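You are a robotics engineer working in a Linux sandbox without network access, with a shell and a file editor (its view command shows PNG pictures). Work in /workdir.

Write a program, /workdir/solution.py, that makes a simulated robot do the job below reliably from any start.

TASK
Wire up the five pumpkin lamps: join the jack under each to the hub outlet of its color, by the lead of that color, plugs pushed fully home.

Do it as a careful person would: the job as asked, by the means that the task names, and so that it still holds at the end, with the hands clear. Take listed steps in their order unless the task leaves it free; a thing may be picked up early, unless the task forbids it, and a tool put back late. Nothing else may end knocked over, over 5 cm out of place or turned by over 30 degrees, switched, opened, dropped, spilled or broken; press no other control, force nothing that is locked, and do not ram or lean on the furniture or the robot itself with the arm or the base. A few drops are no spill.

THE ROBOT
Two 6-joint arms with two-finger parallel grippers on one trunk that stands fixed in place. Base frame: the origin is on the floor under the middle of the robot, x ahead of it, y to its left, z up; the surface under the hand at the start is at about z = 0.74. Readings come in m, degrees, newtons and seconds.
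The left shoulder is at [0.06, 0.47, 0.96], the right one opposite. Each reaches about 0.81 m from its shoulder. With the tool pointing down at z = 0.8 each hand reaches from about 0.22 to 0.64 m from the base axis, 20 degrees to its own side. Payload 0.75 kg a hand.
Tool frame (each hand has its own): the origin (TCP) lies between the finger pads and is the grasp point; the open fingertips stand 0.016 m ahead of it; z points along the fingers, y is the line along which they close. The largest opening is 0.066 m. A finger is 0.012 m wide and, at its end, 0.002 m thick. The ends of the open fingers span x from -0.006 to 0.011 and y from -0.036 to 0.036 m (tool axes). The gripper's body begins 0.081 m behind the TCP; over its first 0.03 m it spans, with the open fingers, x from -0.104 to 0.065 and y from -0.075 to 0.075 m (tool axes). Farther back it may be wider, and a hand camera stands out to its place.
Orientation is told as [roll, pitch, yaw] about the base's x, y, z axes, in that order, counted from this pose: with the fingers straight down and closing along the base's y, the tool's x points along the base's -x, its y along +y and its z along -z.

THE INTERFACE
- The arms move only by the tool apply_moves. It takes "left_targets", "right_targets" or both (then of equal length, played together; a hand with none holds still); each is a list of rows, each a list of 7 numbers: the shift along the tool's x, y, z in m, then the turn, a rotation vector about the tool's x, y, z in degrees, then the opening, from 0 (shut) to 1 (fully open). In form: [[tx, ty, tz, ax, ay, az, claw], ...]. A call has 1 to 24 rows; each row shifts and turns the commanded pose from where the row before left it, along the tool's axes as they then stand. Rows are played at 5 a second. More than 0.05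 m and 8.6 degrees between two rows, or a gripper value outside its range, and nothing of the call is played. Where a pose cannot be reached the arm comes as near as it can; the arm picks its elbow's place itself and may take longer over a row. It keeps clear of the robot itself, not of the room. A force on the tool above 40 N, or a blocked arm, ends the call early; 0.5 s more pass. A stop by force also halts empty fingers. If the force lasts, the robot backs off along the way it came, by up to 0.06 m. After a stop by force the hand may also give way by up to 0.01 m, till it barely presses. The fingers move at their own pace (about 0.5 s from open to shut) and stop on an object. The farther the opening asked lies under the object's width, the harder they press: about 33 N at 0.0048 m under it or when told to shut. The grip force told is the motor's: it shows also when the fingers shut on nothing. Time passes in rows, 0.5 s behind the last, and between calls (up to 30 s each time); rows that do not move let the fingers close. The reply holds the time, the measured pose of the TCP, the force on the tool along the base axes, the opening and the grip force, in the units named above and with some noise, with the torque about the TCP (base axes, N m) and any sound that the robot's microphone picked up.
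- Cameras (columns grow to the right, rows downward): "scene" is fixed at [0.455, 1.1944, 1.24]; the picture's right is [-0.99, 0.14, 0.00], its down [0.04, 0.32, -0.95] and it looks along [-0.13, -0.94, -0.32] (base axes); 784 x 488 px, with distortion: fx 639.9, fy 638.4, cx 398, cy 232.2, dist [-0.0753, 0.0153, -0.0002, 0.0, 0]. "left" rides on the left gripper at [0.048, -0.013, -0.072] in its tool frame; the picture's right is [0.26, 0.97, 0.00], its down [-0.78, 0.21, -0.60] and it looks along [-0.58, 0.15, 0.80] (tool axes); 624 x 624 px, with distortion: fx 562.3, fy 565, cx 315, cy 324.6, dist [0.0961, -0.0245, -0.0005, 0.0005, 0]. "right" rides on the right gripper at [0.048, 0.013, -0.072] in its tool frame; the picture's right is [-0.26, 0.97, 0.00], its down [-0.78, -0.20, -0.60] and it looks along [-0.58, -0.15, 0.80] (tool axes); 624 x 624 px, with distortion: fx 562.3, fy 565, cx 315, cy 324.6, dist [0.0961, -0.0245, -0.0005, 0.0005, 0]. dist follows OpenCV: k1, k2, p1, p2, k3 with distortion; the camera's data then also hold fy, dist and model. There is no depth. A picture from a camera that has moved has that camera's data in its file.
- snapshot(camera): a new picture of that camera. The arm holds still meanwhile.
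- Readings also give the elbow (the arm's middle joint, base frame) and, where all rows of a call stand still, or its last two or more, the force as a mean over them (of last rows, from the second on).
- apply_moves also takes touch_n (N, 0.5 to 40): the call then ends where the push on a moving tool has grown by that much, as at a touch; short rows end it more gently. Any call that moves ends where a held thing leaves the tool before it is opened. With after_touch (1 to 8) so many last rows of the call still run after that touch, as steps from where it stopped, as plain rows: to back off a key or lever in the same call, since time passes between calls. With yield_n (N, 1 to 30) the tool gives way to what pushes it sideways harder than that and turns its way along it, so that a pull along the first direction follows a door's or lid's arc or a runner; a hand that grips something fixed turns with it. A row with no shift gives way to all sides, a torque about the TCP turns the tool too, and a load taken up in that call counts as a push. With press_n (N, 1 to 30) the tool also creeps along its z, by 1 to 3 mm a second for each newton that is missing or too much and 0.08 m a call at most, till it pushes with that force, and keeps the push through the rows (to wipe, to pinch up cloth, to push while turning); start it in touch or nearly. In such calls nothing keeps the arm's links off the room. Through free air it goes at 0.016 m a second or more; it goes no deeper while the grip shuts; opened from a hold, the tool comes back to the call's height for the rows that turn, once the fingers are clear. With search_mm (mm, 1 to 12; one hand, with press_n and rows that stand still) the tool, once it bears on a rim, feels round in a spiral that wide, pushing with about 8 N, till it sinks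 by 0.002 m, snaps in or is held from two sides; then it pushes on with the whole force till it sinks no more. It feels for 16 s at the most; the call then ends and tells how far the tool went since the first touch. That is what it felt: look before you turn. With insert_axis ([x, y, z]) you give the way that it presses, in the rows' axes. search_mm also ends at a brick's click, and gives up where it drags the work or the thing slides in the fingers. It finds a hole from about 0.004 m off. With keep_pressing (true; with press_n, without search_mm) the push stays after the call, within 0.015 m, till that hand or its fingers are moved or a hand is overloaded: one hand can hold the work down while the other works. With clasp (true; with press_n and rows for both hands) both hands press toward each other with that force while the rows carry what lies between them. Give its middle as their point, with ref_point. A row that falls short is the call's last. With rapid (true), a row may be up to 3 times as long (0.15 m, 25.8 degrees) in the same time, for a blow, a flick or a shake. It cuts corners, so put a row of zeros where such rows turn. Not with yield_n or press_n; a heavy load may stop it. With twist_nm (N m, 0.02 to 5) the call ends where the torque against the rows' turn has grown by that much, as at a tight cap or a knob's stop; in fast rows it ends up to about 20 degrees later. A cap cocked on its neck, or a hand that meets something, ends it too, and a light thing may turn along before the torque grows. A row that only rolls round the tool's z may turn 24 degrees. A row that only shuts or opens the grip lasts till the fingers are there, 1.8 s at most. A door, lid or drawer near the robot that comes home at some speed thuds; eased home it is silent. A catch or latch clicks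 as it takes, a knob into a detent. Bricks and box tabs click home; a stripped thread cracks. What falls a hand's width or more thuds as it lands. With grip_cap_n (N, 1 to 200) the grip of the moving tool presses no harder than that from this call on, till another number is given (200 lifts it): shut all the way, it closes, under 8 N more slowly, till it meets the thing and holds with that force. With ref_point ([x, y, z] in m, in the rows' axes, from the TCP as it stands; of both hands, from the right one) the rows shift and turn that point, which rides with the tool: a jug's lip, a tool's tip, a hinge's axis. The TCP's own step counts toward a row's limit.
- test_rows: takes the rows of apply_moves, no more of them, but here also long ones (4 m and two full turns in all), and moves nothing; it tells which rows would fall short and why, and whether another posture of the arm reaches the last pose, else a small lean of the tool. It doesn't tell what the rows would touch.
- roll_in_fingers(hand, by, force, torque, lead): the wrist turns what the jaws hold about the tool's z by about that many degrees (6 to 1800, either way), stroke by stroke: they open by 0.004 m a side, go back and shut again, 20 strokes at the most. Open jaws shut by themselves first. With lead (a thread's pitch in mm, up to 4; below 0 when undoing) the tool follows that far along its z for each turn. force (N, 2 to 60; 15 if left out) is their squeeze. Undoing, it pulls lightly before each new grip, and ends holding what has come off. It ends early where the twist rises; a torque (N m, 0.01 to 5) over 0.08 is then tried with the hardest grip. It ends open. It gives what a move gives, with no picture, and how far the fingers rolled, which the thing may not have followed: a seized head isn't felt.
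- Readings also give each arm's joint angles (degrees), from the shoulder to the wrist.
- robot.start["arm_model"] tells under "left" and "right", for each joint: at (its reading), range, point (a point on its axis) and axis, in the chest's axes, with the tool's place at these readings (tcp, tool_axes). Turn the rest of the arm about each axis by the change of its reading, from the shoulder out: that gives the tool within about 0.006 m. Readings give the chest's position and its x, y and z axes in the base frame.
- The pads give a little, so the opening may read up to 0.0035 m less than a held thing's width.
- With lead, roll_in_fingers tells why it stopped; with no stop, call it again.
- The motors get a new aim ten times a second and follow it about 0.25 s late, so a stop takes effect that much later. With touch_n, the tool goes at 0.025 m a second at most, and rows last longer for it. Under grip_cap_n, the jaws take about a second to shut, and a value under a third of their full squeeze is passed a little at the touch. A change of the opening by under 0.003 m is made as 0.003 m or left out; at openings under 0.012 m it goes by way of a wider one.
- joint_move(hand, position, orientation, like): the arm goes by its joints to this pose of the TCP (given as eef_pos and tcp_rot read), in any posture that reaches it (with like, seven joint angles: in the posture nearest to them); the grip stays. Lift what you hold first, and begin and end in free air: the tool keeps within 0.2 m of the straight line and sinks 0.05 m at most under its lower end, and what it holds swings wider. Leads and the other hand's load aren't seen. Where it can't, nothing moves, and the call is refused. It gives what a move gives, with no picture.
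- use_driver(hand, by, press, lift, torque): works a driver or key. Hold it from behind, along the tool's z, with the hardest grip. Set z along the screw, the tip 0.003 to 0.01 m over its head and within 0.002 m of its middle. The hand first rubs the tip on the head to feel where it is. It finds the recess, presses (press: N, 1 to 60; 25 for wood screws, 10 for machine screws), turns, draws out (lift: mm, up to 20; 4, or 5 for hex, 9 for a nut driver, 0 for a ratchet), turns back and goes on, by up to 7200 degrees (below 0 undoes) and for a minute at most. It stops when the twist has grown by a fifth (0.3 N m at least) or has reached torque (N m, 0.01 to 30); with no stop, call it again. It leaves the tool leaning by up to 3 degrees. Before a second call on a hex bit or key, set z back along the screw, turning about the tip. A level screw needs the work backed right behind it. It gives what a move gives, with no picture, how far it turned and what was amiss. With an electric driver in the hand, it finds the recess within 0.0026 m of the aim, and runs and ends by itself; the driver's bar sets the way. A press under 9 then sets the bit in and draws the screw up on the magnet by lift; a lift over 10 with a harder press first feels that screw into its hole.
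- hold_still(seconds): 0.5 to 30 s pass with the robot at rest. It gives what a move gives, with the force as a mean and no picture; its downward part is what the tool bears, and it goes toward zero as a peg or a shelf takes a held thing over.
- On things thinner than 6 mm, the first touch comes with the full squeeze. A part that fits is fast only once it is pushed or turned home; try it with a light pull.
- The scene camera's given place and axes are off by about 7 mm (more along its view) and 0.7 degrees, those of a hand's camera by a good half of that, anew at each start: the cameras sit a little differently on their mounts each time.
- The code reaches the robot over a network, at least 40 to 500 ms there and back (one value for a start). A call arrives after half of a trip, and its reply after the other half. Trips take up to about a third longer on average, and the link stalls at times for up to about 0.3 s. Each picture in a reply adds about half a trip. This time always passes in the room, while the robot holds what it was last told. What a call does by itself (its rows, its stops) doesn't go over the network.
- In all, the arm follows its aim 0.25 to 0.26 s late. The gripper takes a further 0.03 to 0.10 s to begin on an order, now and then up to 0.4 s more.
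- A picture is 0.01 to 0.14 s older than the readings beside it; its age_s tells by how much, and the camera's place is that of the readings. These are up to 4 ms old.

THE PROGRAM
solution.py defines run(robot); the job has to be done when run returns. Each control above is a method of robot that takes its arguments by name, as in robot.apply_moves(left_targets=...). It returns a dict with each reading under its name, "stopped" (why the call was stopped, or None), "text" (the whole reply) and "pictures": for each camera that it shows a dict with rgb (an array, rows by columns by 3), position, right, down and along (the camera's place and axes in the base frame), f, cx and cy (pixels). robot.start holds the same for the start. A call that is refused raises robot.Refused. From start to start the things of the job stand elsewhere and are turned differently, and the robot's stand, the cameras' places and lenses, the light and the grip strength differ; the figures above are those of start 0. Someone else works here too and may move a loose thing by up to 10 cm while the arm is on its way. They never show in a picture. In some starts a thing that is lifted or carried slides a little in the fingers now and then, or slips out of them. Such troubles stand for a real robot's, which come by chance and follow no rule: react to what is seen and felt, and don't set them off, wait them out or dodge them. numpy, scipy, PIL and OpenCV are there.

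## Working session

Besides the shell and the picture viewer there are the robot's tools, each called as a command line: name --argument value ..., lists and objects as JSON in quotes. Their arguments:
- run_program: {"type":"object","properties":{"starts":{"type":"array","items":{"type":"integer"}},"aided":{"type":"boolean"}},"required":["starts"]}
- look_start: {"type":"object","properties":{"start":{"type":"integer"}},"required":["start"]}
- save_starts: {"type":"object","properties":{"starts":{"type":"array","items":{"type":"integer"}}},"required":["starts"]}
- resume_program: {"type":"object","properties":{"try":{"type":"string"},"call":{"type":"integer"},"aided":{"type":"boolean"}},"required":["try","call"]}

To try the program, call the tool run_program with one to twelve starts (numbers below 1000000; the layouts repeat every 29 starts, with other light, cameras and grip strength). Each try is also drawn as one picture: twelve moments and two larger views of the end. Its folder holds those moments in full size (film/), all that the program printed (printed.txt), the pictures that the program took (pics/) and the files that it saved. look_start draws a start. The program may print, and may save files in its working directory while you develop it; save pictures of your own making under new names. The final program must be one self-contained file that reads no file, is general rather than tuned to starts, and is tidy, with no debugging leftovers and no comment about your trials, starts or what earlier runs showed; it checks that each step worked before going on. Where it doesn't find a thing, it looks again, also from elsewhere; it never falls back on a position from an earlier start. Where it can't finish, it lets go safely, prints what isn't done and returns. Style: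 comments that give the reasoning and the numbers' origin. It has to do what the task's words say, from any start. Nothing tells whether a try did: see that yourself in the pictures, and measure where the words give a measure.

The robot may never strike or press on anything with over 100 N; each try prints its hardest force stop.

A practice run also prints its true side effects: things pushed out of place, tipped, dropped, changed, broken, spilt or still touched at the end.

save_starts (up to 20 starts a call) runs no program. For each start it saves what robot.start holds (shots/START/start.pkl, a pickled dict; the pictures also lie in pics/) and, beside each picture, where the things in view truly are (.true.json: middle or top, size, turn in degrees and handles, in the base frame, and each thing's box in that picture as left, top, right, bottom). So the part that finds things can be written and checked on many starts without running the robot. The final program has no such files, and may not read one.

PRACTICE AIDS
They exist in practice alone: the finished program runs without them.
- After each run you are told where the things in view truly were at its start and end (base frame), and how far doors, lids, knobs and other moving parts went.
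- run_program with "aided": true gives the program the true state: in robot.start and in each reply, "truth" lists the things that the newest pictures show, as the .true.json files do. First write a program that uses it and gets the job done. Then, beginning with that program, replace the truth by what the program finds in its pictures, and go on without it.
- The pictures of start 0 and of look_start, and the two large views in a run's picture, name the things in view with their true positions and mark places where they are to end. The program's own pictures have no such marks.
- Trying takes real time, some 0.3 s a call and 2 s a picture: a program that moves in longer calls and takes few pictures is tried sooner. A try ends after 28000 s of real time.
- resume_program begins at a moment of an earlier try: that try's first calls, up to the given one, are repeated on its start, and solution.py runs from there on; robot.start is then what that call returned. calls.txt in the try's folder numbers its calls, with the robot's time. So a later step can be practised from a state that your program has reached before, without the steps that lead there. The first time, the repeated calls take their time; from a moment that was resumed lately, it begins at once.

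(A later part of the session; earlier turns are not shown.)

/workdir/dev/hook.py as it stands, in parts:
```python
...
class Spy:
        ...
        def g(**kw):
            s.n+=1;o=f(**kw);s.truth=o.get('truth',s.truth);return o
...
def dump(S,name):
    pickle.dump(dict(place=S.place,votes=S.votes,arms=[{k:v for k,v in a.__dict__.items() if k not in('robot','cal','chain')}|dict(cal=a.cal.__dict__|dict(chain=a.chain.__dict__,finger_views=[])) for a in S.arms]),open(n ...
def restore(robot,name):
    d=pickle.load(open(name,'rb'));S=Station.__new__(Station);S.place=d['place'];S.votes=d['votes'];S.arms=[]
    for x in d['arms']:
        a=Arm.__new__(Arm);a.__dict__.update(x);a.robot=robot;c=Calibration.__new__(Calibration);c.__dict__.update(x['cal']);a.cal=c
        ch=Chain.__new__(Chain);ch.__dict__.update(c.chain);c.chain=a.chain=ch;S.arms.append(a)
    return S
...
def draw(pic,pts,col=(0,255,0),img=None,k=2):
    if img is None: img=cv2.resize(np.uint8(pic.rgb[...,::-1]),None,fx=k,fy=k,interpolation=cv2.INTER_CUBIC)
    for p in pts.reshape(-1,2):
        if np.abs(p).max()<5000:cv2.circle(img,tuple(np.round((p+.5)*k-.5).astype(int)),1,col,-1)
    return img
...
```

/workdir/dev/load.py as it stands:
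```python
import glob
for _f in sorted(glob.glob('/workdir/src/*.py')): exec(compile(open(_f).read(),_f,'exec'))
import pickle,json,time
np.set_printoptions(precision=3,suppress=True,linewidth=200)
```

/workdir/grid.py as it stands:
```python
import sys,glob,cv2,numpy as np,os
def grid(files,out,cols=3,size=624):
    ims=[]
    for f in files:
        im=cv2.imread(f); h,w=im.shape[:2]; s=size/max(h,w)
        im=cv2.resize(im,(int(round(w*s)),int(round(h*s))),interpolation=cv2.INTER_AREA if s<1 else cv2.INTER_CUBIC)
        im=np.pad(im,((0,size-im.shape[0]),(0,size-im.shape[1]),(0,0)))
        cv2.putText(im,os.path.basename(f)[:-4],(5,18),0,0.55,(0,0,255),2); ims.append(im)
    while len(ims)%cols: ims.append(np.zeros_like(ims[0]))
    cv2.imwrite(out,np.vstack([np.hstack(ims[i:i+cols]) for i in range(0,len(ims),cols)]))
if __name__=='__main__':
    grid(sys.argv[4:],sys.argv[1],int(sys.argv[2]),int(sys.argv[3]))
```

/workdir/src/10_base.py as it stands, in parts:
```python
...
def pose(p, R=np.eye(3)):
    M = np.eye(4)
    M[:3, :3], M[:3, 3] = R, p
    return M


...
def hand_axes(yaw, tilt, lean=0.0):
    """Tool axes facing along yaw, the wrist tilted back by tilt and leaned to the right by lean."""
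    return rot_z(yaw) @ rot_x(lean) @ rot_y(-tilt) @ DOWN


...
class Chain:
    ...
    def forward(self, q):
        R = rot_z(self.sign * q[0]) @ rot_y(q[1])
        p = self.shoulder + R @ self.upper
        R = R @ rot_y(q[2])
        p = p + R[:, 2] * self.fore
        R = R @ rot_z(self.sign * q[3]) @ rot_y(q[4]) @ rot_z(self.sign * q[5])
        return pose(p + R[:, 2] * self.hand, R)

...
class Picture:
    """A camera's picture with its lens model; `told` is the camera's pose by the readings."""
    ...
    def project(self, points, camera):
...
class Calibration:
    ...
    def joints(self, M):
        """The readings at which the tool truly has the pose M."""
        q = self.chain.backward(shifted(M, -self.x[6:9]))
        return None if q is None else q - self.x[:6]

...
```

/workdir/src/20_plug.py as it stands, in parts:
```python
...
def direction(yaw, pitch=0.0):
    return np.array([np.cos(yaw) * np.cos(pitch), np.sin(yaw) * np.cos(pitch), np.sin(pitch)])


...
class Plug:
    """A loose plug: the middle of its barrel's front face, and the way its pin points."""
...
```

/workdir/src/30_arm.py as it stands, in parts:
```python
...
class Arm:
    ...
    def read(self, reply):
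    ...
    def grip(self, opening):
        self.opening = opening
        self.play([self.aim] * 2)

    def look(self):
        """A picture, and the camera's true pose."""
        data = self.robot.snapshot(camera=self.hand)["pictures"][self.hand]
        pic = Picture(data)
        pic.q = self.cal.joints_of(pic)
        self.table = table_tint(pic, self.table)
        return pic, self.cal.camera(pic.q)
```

View /workdir/viz/g.png

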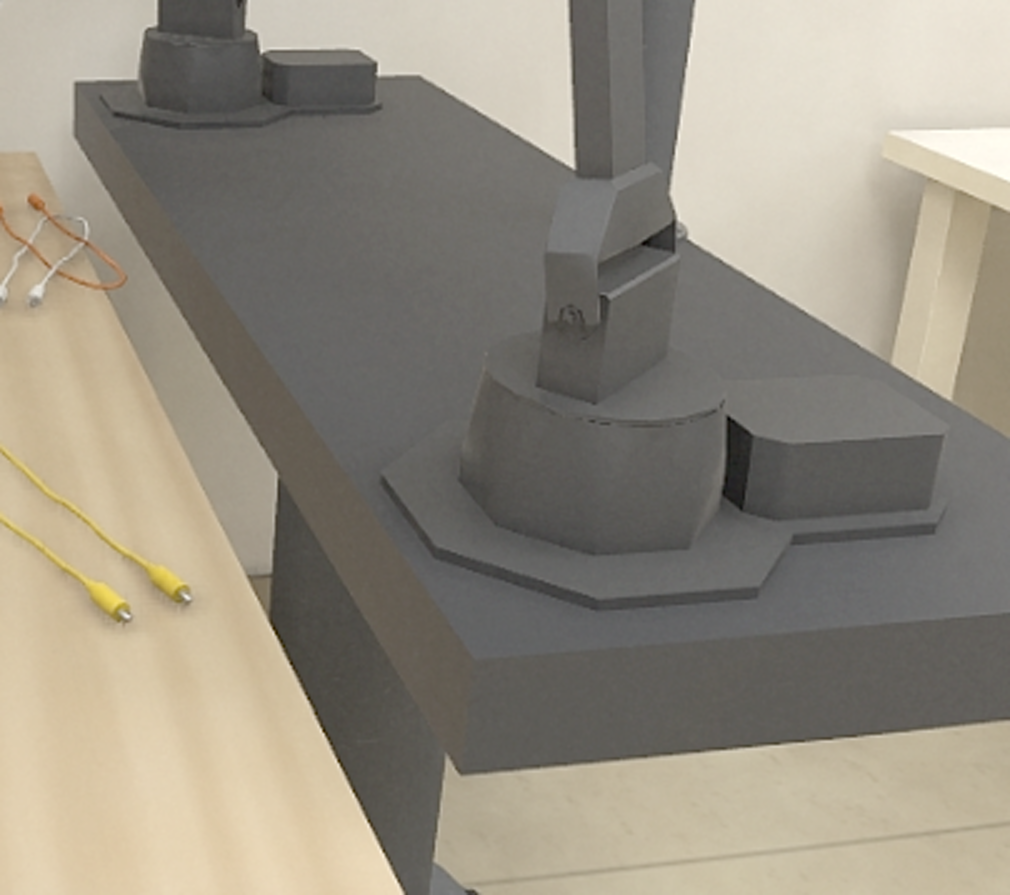

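```bash
cd /workdir; cat > dev/lay.py <<'EOF'
exec(open('/workdir/dev/hook.py').read())
def layout(s):
    th=json.load(open(f'/workdir/shots/{s}/pics/000_scene.true.json'))['things']
    sw=[t for t in th if 'switch' in t['name']]
    out=[]
    for t in th:
        if t['name'].endswith('plug'):
            c=t['name'].split()[0];lead=[l for l in th if l['name']==c+' lead'][0]
            p=np.array(t['centre']);ax=direction(rad(t['yaw']+90))
            if (p-lead['centre'])@ax<0:ax=-ax
            out.append(Plug(c,p+ax*0.013,ax))
    return (np.array(sw[0]['centre'][:2])-[0.033,-0.096] if sw else None),sorted(out,key=lambda p:p.colour)
if __name__=='__main__':
  for s in range(29):
    f,ps=layout(s)
    print(s,f,' '.join('%s(%d,%d,%d)'%(p.colour[0],p.face[0]*1e3,p.face[1]*1e3,np.degrees(p.yaw)) for p in ps))
EOF
python3 dev/lay.py; python3 grid.py viz/g.png 3 640 shots/{1,2,3,4,5,6}/pics/000_scene.png
```

```text
0 [0.49 0.  ] g(414,157,-112) g(447,139,-122) o(243,-429,-91) o(289,-414,-86) p(423,13,-122) p(459,-6,-122) w(286,-122,67) w(318,-122,68) y(262,384,107) y(300,399,108)
1 [0.49 0.05] g(440,204,-95) g(476,192,-114) o(274,-337,-94) o(315,-339,-96) p(346,-123,-82) p(387,-115,-83) w(463,-146,101) w(510,-153,74) y(378,417,83) y(420,415,83)
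2 [0.49 0.  ] g(445,237,-47) g(478,255,-67) o(246,-378,-90) o(287,-375,-91) p(450,-192,-57) p(483,-166,-56) w(474,-239,107) w(522,-243,80) y(257,439,93) y(299,444,93)
3 [0.44 0.05] g(329,275,-66) g(366,282,-84) o(231,-363,-102) o(271,-370,-104) p(358,-93,-90) p(399,-90,-91) w(342,-169,145) w(382,-142,118) y(225,448,81) y(268,445,81)
4 [0.49 0.  ] g(424,236,-43) g(455,236,-91) o(276,-383,-114) o(310,-411,-116) p(357,-10,-125) p(391,-34,-127) w(245,-121,129) w(292,-108,96) y(268,361,85) y(310,360,84)
5 [0.49 0.05] g(381,215,-91) g(424,231,-69) o(381,-293,-94) o(423,-294,-94) p(340,7,-85) p(381,3,-91) w(399,-119,105) w(447,-122,80) y(254,406,109) y(294,420,108)
6 [0.44 0.05] g(235,141,-96) g(270,128,-116) o(233,-399,-100) o(275,-405,-102) p(260,-57,-103) p(301,-63,-103) w(380,-111,117) w(418,-92,113) y(301,567,72) y(342,557,72)
7 [ 0.44 -0.05] g(362,213,-58) g(398,226,-76) p(329,-187,-85) p(369,-181,-86) w(424,-316,81) w(466,-339,53) y(188,400,85) y(230,400,85)
8 [ 0.49 -0.05] g(365,176,-110) g(397,156,-127) o(256,-364,-100) o(297,-369,-100) p(347,-92,-129) p(381,-116,-127) w(424,-241,87) w(468,-260,59) y(264,336,85) y(306,336,85)
9 [0.49 0.  ] g(265,66,-64) g(303,84,-64) o(272,-310,-102) o(315,-315,-96) p(282,-19,-129) p(316,-39,-127) w(454,-210,130) w(496,-190,110) y(285,388,98) y(325,398,99)
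10 [0.49 0.  ] g(358,233,-80) g(396,229,-95) o(400,-517,-58) o(434,-493,-59) p(376,-65,-78) p(415,-46,-68) w(419,-281,134) w(464,-263,107) y(248,326,114) y(288,343,111)
11 [ 0.49 -0.05] g(464,158,-56) g(499,171,-74) o(377,-548,174) o(431,-555,-98) p(380,-213,-126) p(415,-236,-125) w(483,-289,91) w(524,-309,49) y(287,293,77) y(329,286,76)
12 [0.49 0.  ] g(463,225,-74) g(502,227,-87) o(271,-441,-81) o(312,-432,-81) p(385,-205,-64) p(422,-188,-68) w(472,-158,90) w(516,-174,63) y(281,324,96) y(323,331,95)
13 [ 0.49 -0.1 ] g(268,-7,-95) g(310,-14,-94) o(386,-479,-89) o(427,-477,-86) p(438,-316,-65) p(472,-294,-62) w(241,-208,140) w(283,-185,112) y(258,336,106) y(297,354,111)
14 [0.49 0.05] g(438,211,-106) g(475,197,-113) o(325,-361,-87) o(367,-357,-88) p(477,-157,-125) p(513,-179,-123) w(367,-153,98) w(410,-147,93) y(275,495,111) y(313,513,111)
15 [0.49 0.  ] g(392,235,-62) g(428,253,-67) o(286,-384,-86) o(328,-379,-87) p(324,-44,-105) p(368,-40,-109) w(363,-202,119) w(411,-195,92) y(269,384,116) y(305,405,118)
16 [ 0.44 -0.1 ] g(339,90,-71) g(376,95,-89) o(215,-383,-117) o(245,-409,-123) p(356,-308,-78) p(390,-289,-104) w(404,-369,92) w(450,-384,66) y(215,292,88) y(257,293,86)
17 [0.49 0.05] g(421,328,-114) g(452,306,-131) o(263,-372,-127) o(298,-396,-126) p(389,-89,-94) p(430,-89,-95) w(360,-148,104) w(408,-159,72) y(261,439,105) y(300,452,104)
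18 [ 0.49 -0.05] g(388,167,-58) g(424,179,-78) o(281,-533,-98) o(322,-537,-100) p(429,-265,-70) p(468,-248,-70) w(460,-325,109) w(508,-326,81) y(254,400,75) y(296,392,74)
19 [0.49 0.05] g(431,142,-121) g(468,120,-126) o(258,-364,-117) o(296,-382,-118) p(394,24,-96) p(435,19,-100) w(439,-182,122) w(485,-173,96) y(283,490,126) y(333,475,71)
20 [0.49 0.05] g(437,246,-60) g(473,262,-72) o(248,-404,-66) o(286,-386,-65) p(432,59,-131) p(464,32,-131) w(436,-191,118) w(484,-186,91) y(261,534,68) y(300,518,68)
21 [ 0.49 -0.05] g(388,115,-106) g(420,97,-123) o(302,-553,-88) o(344,-551,-90) p(424,-121,-52) p(456,-95,-52) w(356,-257,126) w(402,-244,100) y(246,265,88) y(288,262,88)
22 [0.49 0.05] g(424,310,-110) g(456,289,-127) o(274,-379,-109) o(318,-384,-96) p(359,19,-46) p(392,43,-56) w(337,-141,64) w(378,-121,95) y(259,418,85) y(301,414,85)
23 [0.49 0.  ] g(396,228,-74) g(434,230,-94) o(271,-458,-96) o(312,-461,-96) p(339,-57,-93) p(387,-62,-86) w(341,-207,92) w(386,-220,68) y(252,313,107) y(293,326,103)
24 [0.49 0.  ] g(405,243,-105) g(438,226,-122) o(287,-403,-84) o(328,-397,-85) p(475,-226,-99) p(517,-231,-99) w(366,-270,146) w(405,-242,119) y(387,521,72) y(429,512,72)
25 [0.44 0.05] g(349,235,-125) g(383,220,-116) o(227,-343,-100) o(269,-349,-102) p(334,-77,-76) p(374,-65,-77) w(377,-124,55) w(412,-149,50) y(257,541,103) y(295,555,106)
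26 [0.49 0.  ] g(467,210,-93) g(504,199,-111) o(256,-466,-117) o(311,-473,-114) p(325,-23,-105) p(366,-32,-107) w(242,-125,129) w(287,-111,107) y(284,446,85) y(327,446,85)
27 [ 0.49 -0.05] g(422,109,-66) g(460,118,-81) o(329,-474,-90) o(370,-471,-91) p(344,-206,-83) p(385,-199,-84) w(336,-269,58) w(374,-273,77) y(247,279,68) y(287,263,68)
28 [0.49 0.  ] g(356,202,-126) g(383,177,-117) o(273,-385,-88) o(315,-381,-89) p(409,-80,-69) p(448,-63,-69) w(394,-201,137) w(437,-179,110) y(253,311,109) y(293,324,109)
```

View /workdir/viz/g.png

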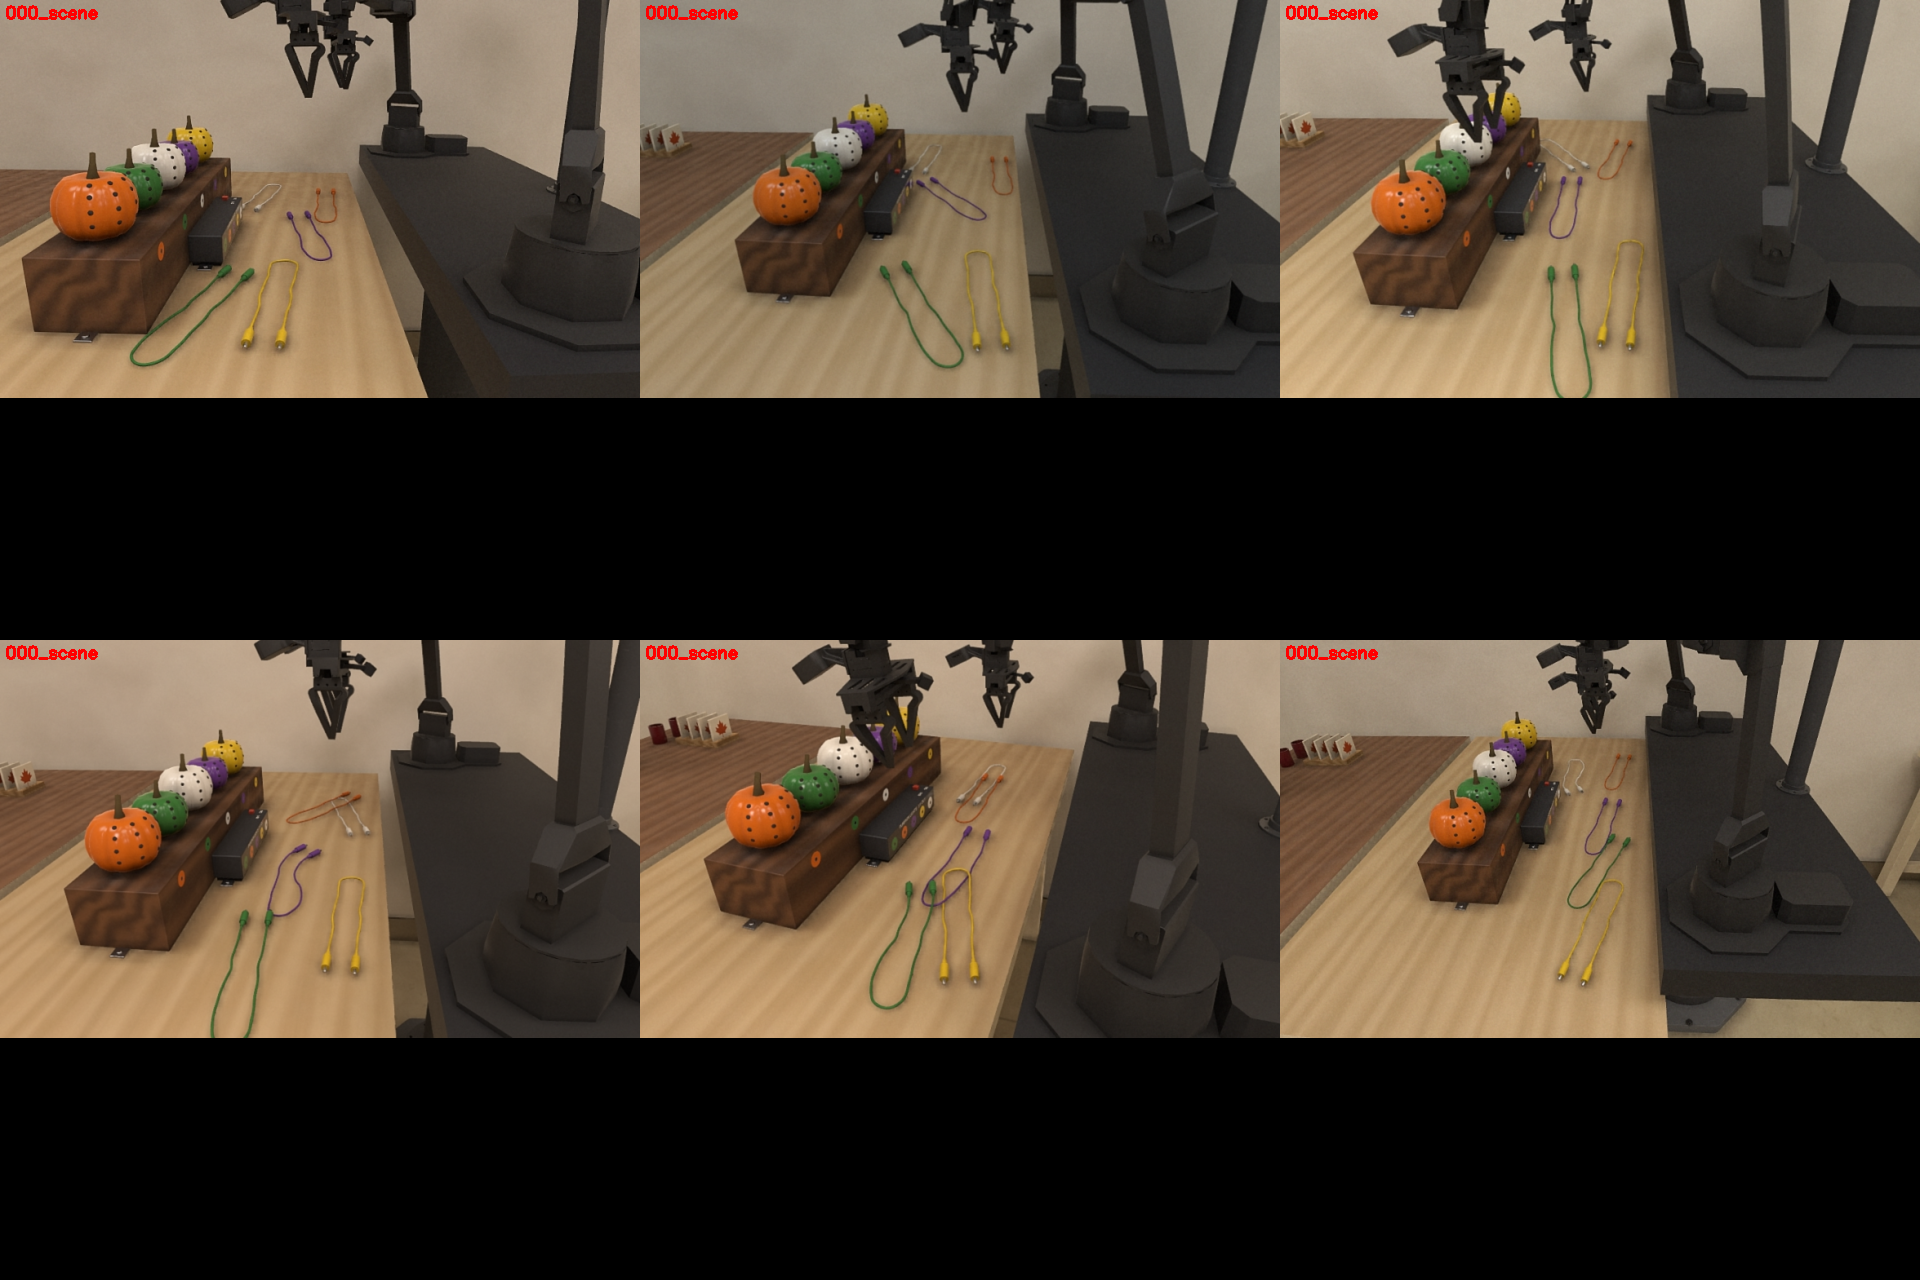

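```bash
cd /workdir; cat > solution.py <<'EOF'
exec(open('/workdir/dev/hook.py').read())
def run(robot):
    robot=Spy(robot);S=restore(robot,'/workdir/dev/S1.pkl');a=S.arms[0];r=S.arms[1]
    log=[]
    for M in (pose([0.26,0.25,0.95],hand_axes(rad(90),rad(-30))),pose([0.26,0.42,0.95],hand_axes(rad(90),rad(-30))),pose([0.33,0.2,0.9],hand_axes(rad(90),rad(-30),rad(25)))):
        print(np.degrees(a.cal.joints(M)));a.go(M);a.grip(0.066);pic,cam=a.look();log.append((pic.__dict__,cam))
    pickle.dump(log,open('log.pkl','wb'))
    for tilt,lean,y in ((35,0,0.2),(0,0,0.2),(0,20,0.2),(35,0,0.42),(0,25,0.42)):
        R=hand_axes(rad(90),rad(tilt),rad(lean))
        a.go(pose([0.30,y,0.78],R),opening=0.026)
        A=a.chain.forward(a.aim)
        rows=[np.r_[A[:3,:3].T@[0,0,0.758-A[2,3]],0,0,0,.4].tolist()]+[np.r_[A[:3,:3].T@[-0.007,0,0],0,0,0,.4].tolist()]*20
        o=robot.test_rows(left_targets=rows);print(tilt,lean,y,A[:3,3],o['text'][:900])
EOF
```

```text
(no output)
```

resume_program --try "007_start1" --call 70

```text
start 1: the program ran to its end; ended at 105 s after 19 calls; force stops 0; side effects: none; picture: runs/018_start1/film.png
truly, at the start (base frame, m): orange lead middle [0.301, -0.183, 0.742]; orange lead plug middle [0.275, -0.325, 0.746], turned 176.0 degrees; orange lead plug middle [0.317, -0.327, 0.746], turned 174.0 degrees; green lead middle [0.506, 0.347, 0.742]; green lead plug middle [0.442, 0.217, 0.746], turned -5.0 degrees; green lead plug middle [0.482, 0.204, 0.746], turned 156.0 degrees; white lead middle [0.461, -0.303, 0.742]; white lead plug middle [0.466, -0.159, 0.746], turned 11.0 degrees; white lead plug middle [0.507, -0.166, 0.746], turned 164.0 degrees; purple lead middle [0.338, 0.033, 0.742]; purple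 lead plug middle [0.345, -0.111, 0.746], turned -172.0 degrees; purple lead plug middle [0.386, -0.103, 0.746], turned -173.0 degrees; yellow lead middle [0.39, 0.261, 0.742]; yellow lead plug middle [0.377, 0.405, 0.746], turned 173.0 degrees; yellow lead plug middle [0.419, 0.403, 0.746], turned 173.0 degrees; battery hub switch middle [0.523, -0.046, 0.802], slid to 0.012 (shut 0.0, open 0.012)
truly, at the end (base frame, m): orange lead middle [0.301, -0.183, 0.742]; orange lead plug middle [0.275, -0.325, 0.746], turned 176.0 degrees; orange lead plug middle [0.317, -0.327, 0.746], turned 174.0 degrees; green lead middle [0.506, 0.347, 0.742]; green lead plug middle [0.442, 0.217, 0.746], turned -5.0 degrees; green lead plug middle [0.482, 0.204, 0.746], turned 156.0 degrees; white lead middle [0.461, -0.303, 0.742]; white lead plug middle [0.466, -0.159, 0.746], turned 11.0 degrees; purple lead middle [0.338, 0.033, 0.742]; purple lead plug middle [0.345, -0.111, 0.746], turned -172.0 degrees; yellow lead middle [0.39, 0.261, 0.742]; yellow lead plug middle [0.377, 0.405, 0.746], turned 173.0 degrees; yellow lead plug middle [0.419, 0.403, 0.746], turned 173.0 degrees; battery hub switch middle [0.523, -0.046, 0.802], slid to 0.012 (shut 0.0, open 0.012)
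truly, parts that move: battery hub switch slides from 0 (shut) to 12 (open) mm: 12 at the start, 12 to 12 on the way, 12 at the end
[ 32.102 -17.046 135.193  30.299  51.383 102.721]
[-12.926 -22.794 139.927  27.162  74.18   65.209]
[ 27.395  15.972 109.909  37.885  68.878 103.259]
35 0 0.2 [0.304 0.199 0.785] left hand would fall short: row 9, 10, 11, 12, 13, 14, 15, 16, 17, 18, 19, 20, 21 (row 9: the arm would meet the robot's body; short by 0.007 m and 0.0 degrees; no clear posture reaches the last pose from here)
0 0 0.2 [0.298 0.205 0.785] left hand would fall short: row 9, 10, 11, 12, 13, 14, 15, 16, 17, 18, 19, 20, 21 (row 9: the arm would meet the robot's body; short by 0.007 m and 0.0 degrees; no clear posture reaches the last pose from here)
0 20 0.2 [0.299 0.205 0.778] left hand would fall short: row 16, 17, 18, 19, 20, 21 (row 16: the arm would meet the robot's body; short by 0.004 m and 0.0 degrees; no clear posture reaches the last pose from here)
35 0 0.42 [0.303 0.423 0.786] left hand would fall short: row 9, 10, 11, 12, 13, 14, 15, 16, 17, 18, 19, 20, 21 (row 9: the arm would meet the robot's body; short by 0.006 m and 0.0 degrees; no clear posture reaches the last pose from here)
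0 25 0.42 [0.297 0.429 0.779] left hand would fall short: row 16, 17, 18, 19, 20, 21 (row 16: the arm would meet the robot's body; short by 0.008 m and 0.0 degrees; no clear posture reaches the last pose from here)
```

```bash
cd /workdir; cat > dev/bench2.py <<'EOF'
exec(open('/workdir/dev/hook.py').read())
log=pickle.load(open('runs/018_start1/log.pkl','rb'));ims=[]
for d,cam in log:
    p=Picture.__new__(Picture);p.__dict__.update(d);p.rgb=255*(p.rgb/255)**0.6
    img=None
    for x,z,col in((0.16,0.833,(0,0,255)),(0.17,0.833,(0,255,0)),(0.18,0.833,(255,0,0)),(0.17,0.793,(0,255,255)),(0.21,0.74,(0,0,255)),(0.22,0.74,(255,0,0))):
        ys=np.arange(0,0.7,0.01);P=np.c_[x+0*ys,ys,z+0*ys];P=P[(P-cam[:3,3])@cam[:3,2]>0.05]
        img=draw(p,p.project(P,cam),col,img,1)
    ims.append(img)
cv2.imwrite('viz/g.png',np.hstack(ims))
EOF
python3 dev/bench2.py
```

```text
(no output)
```

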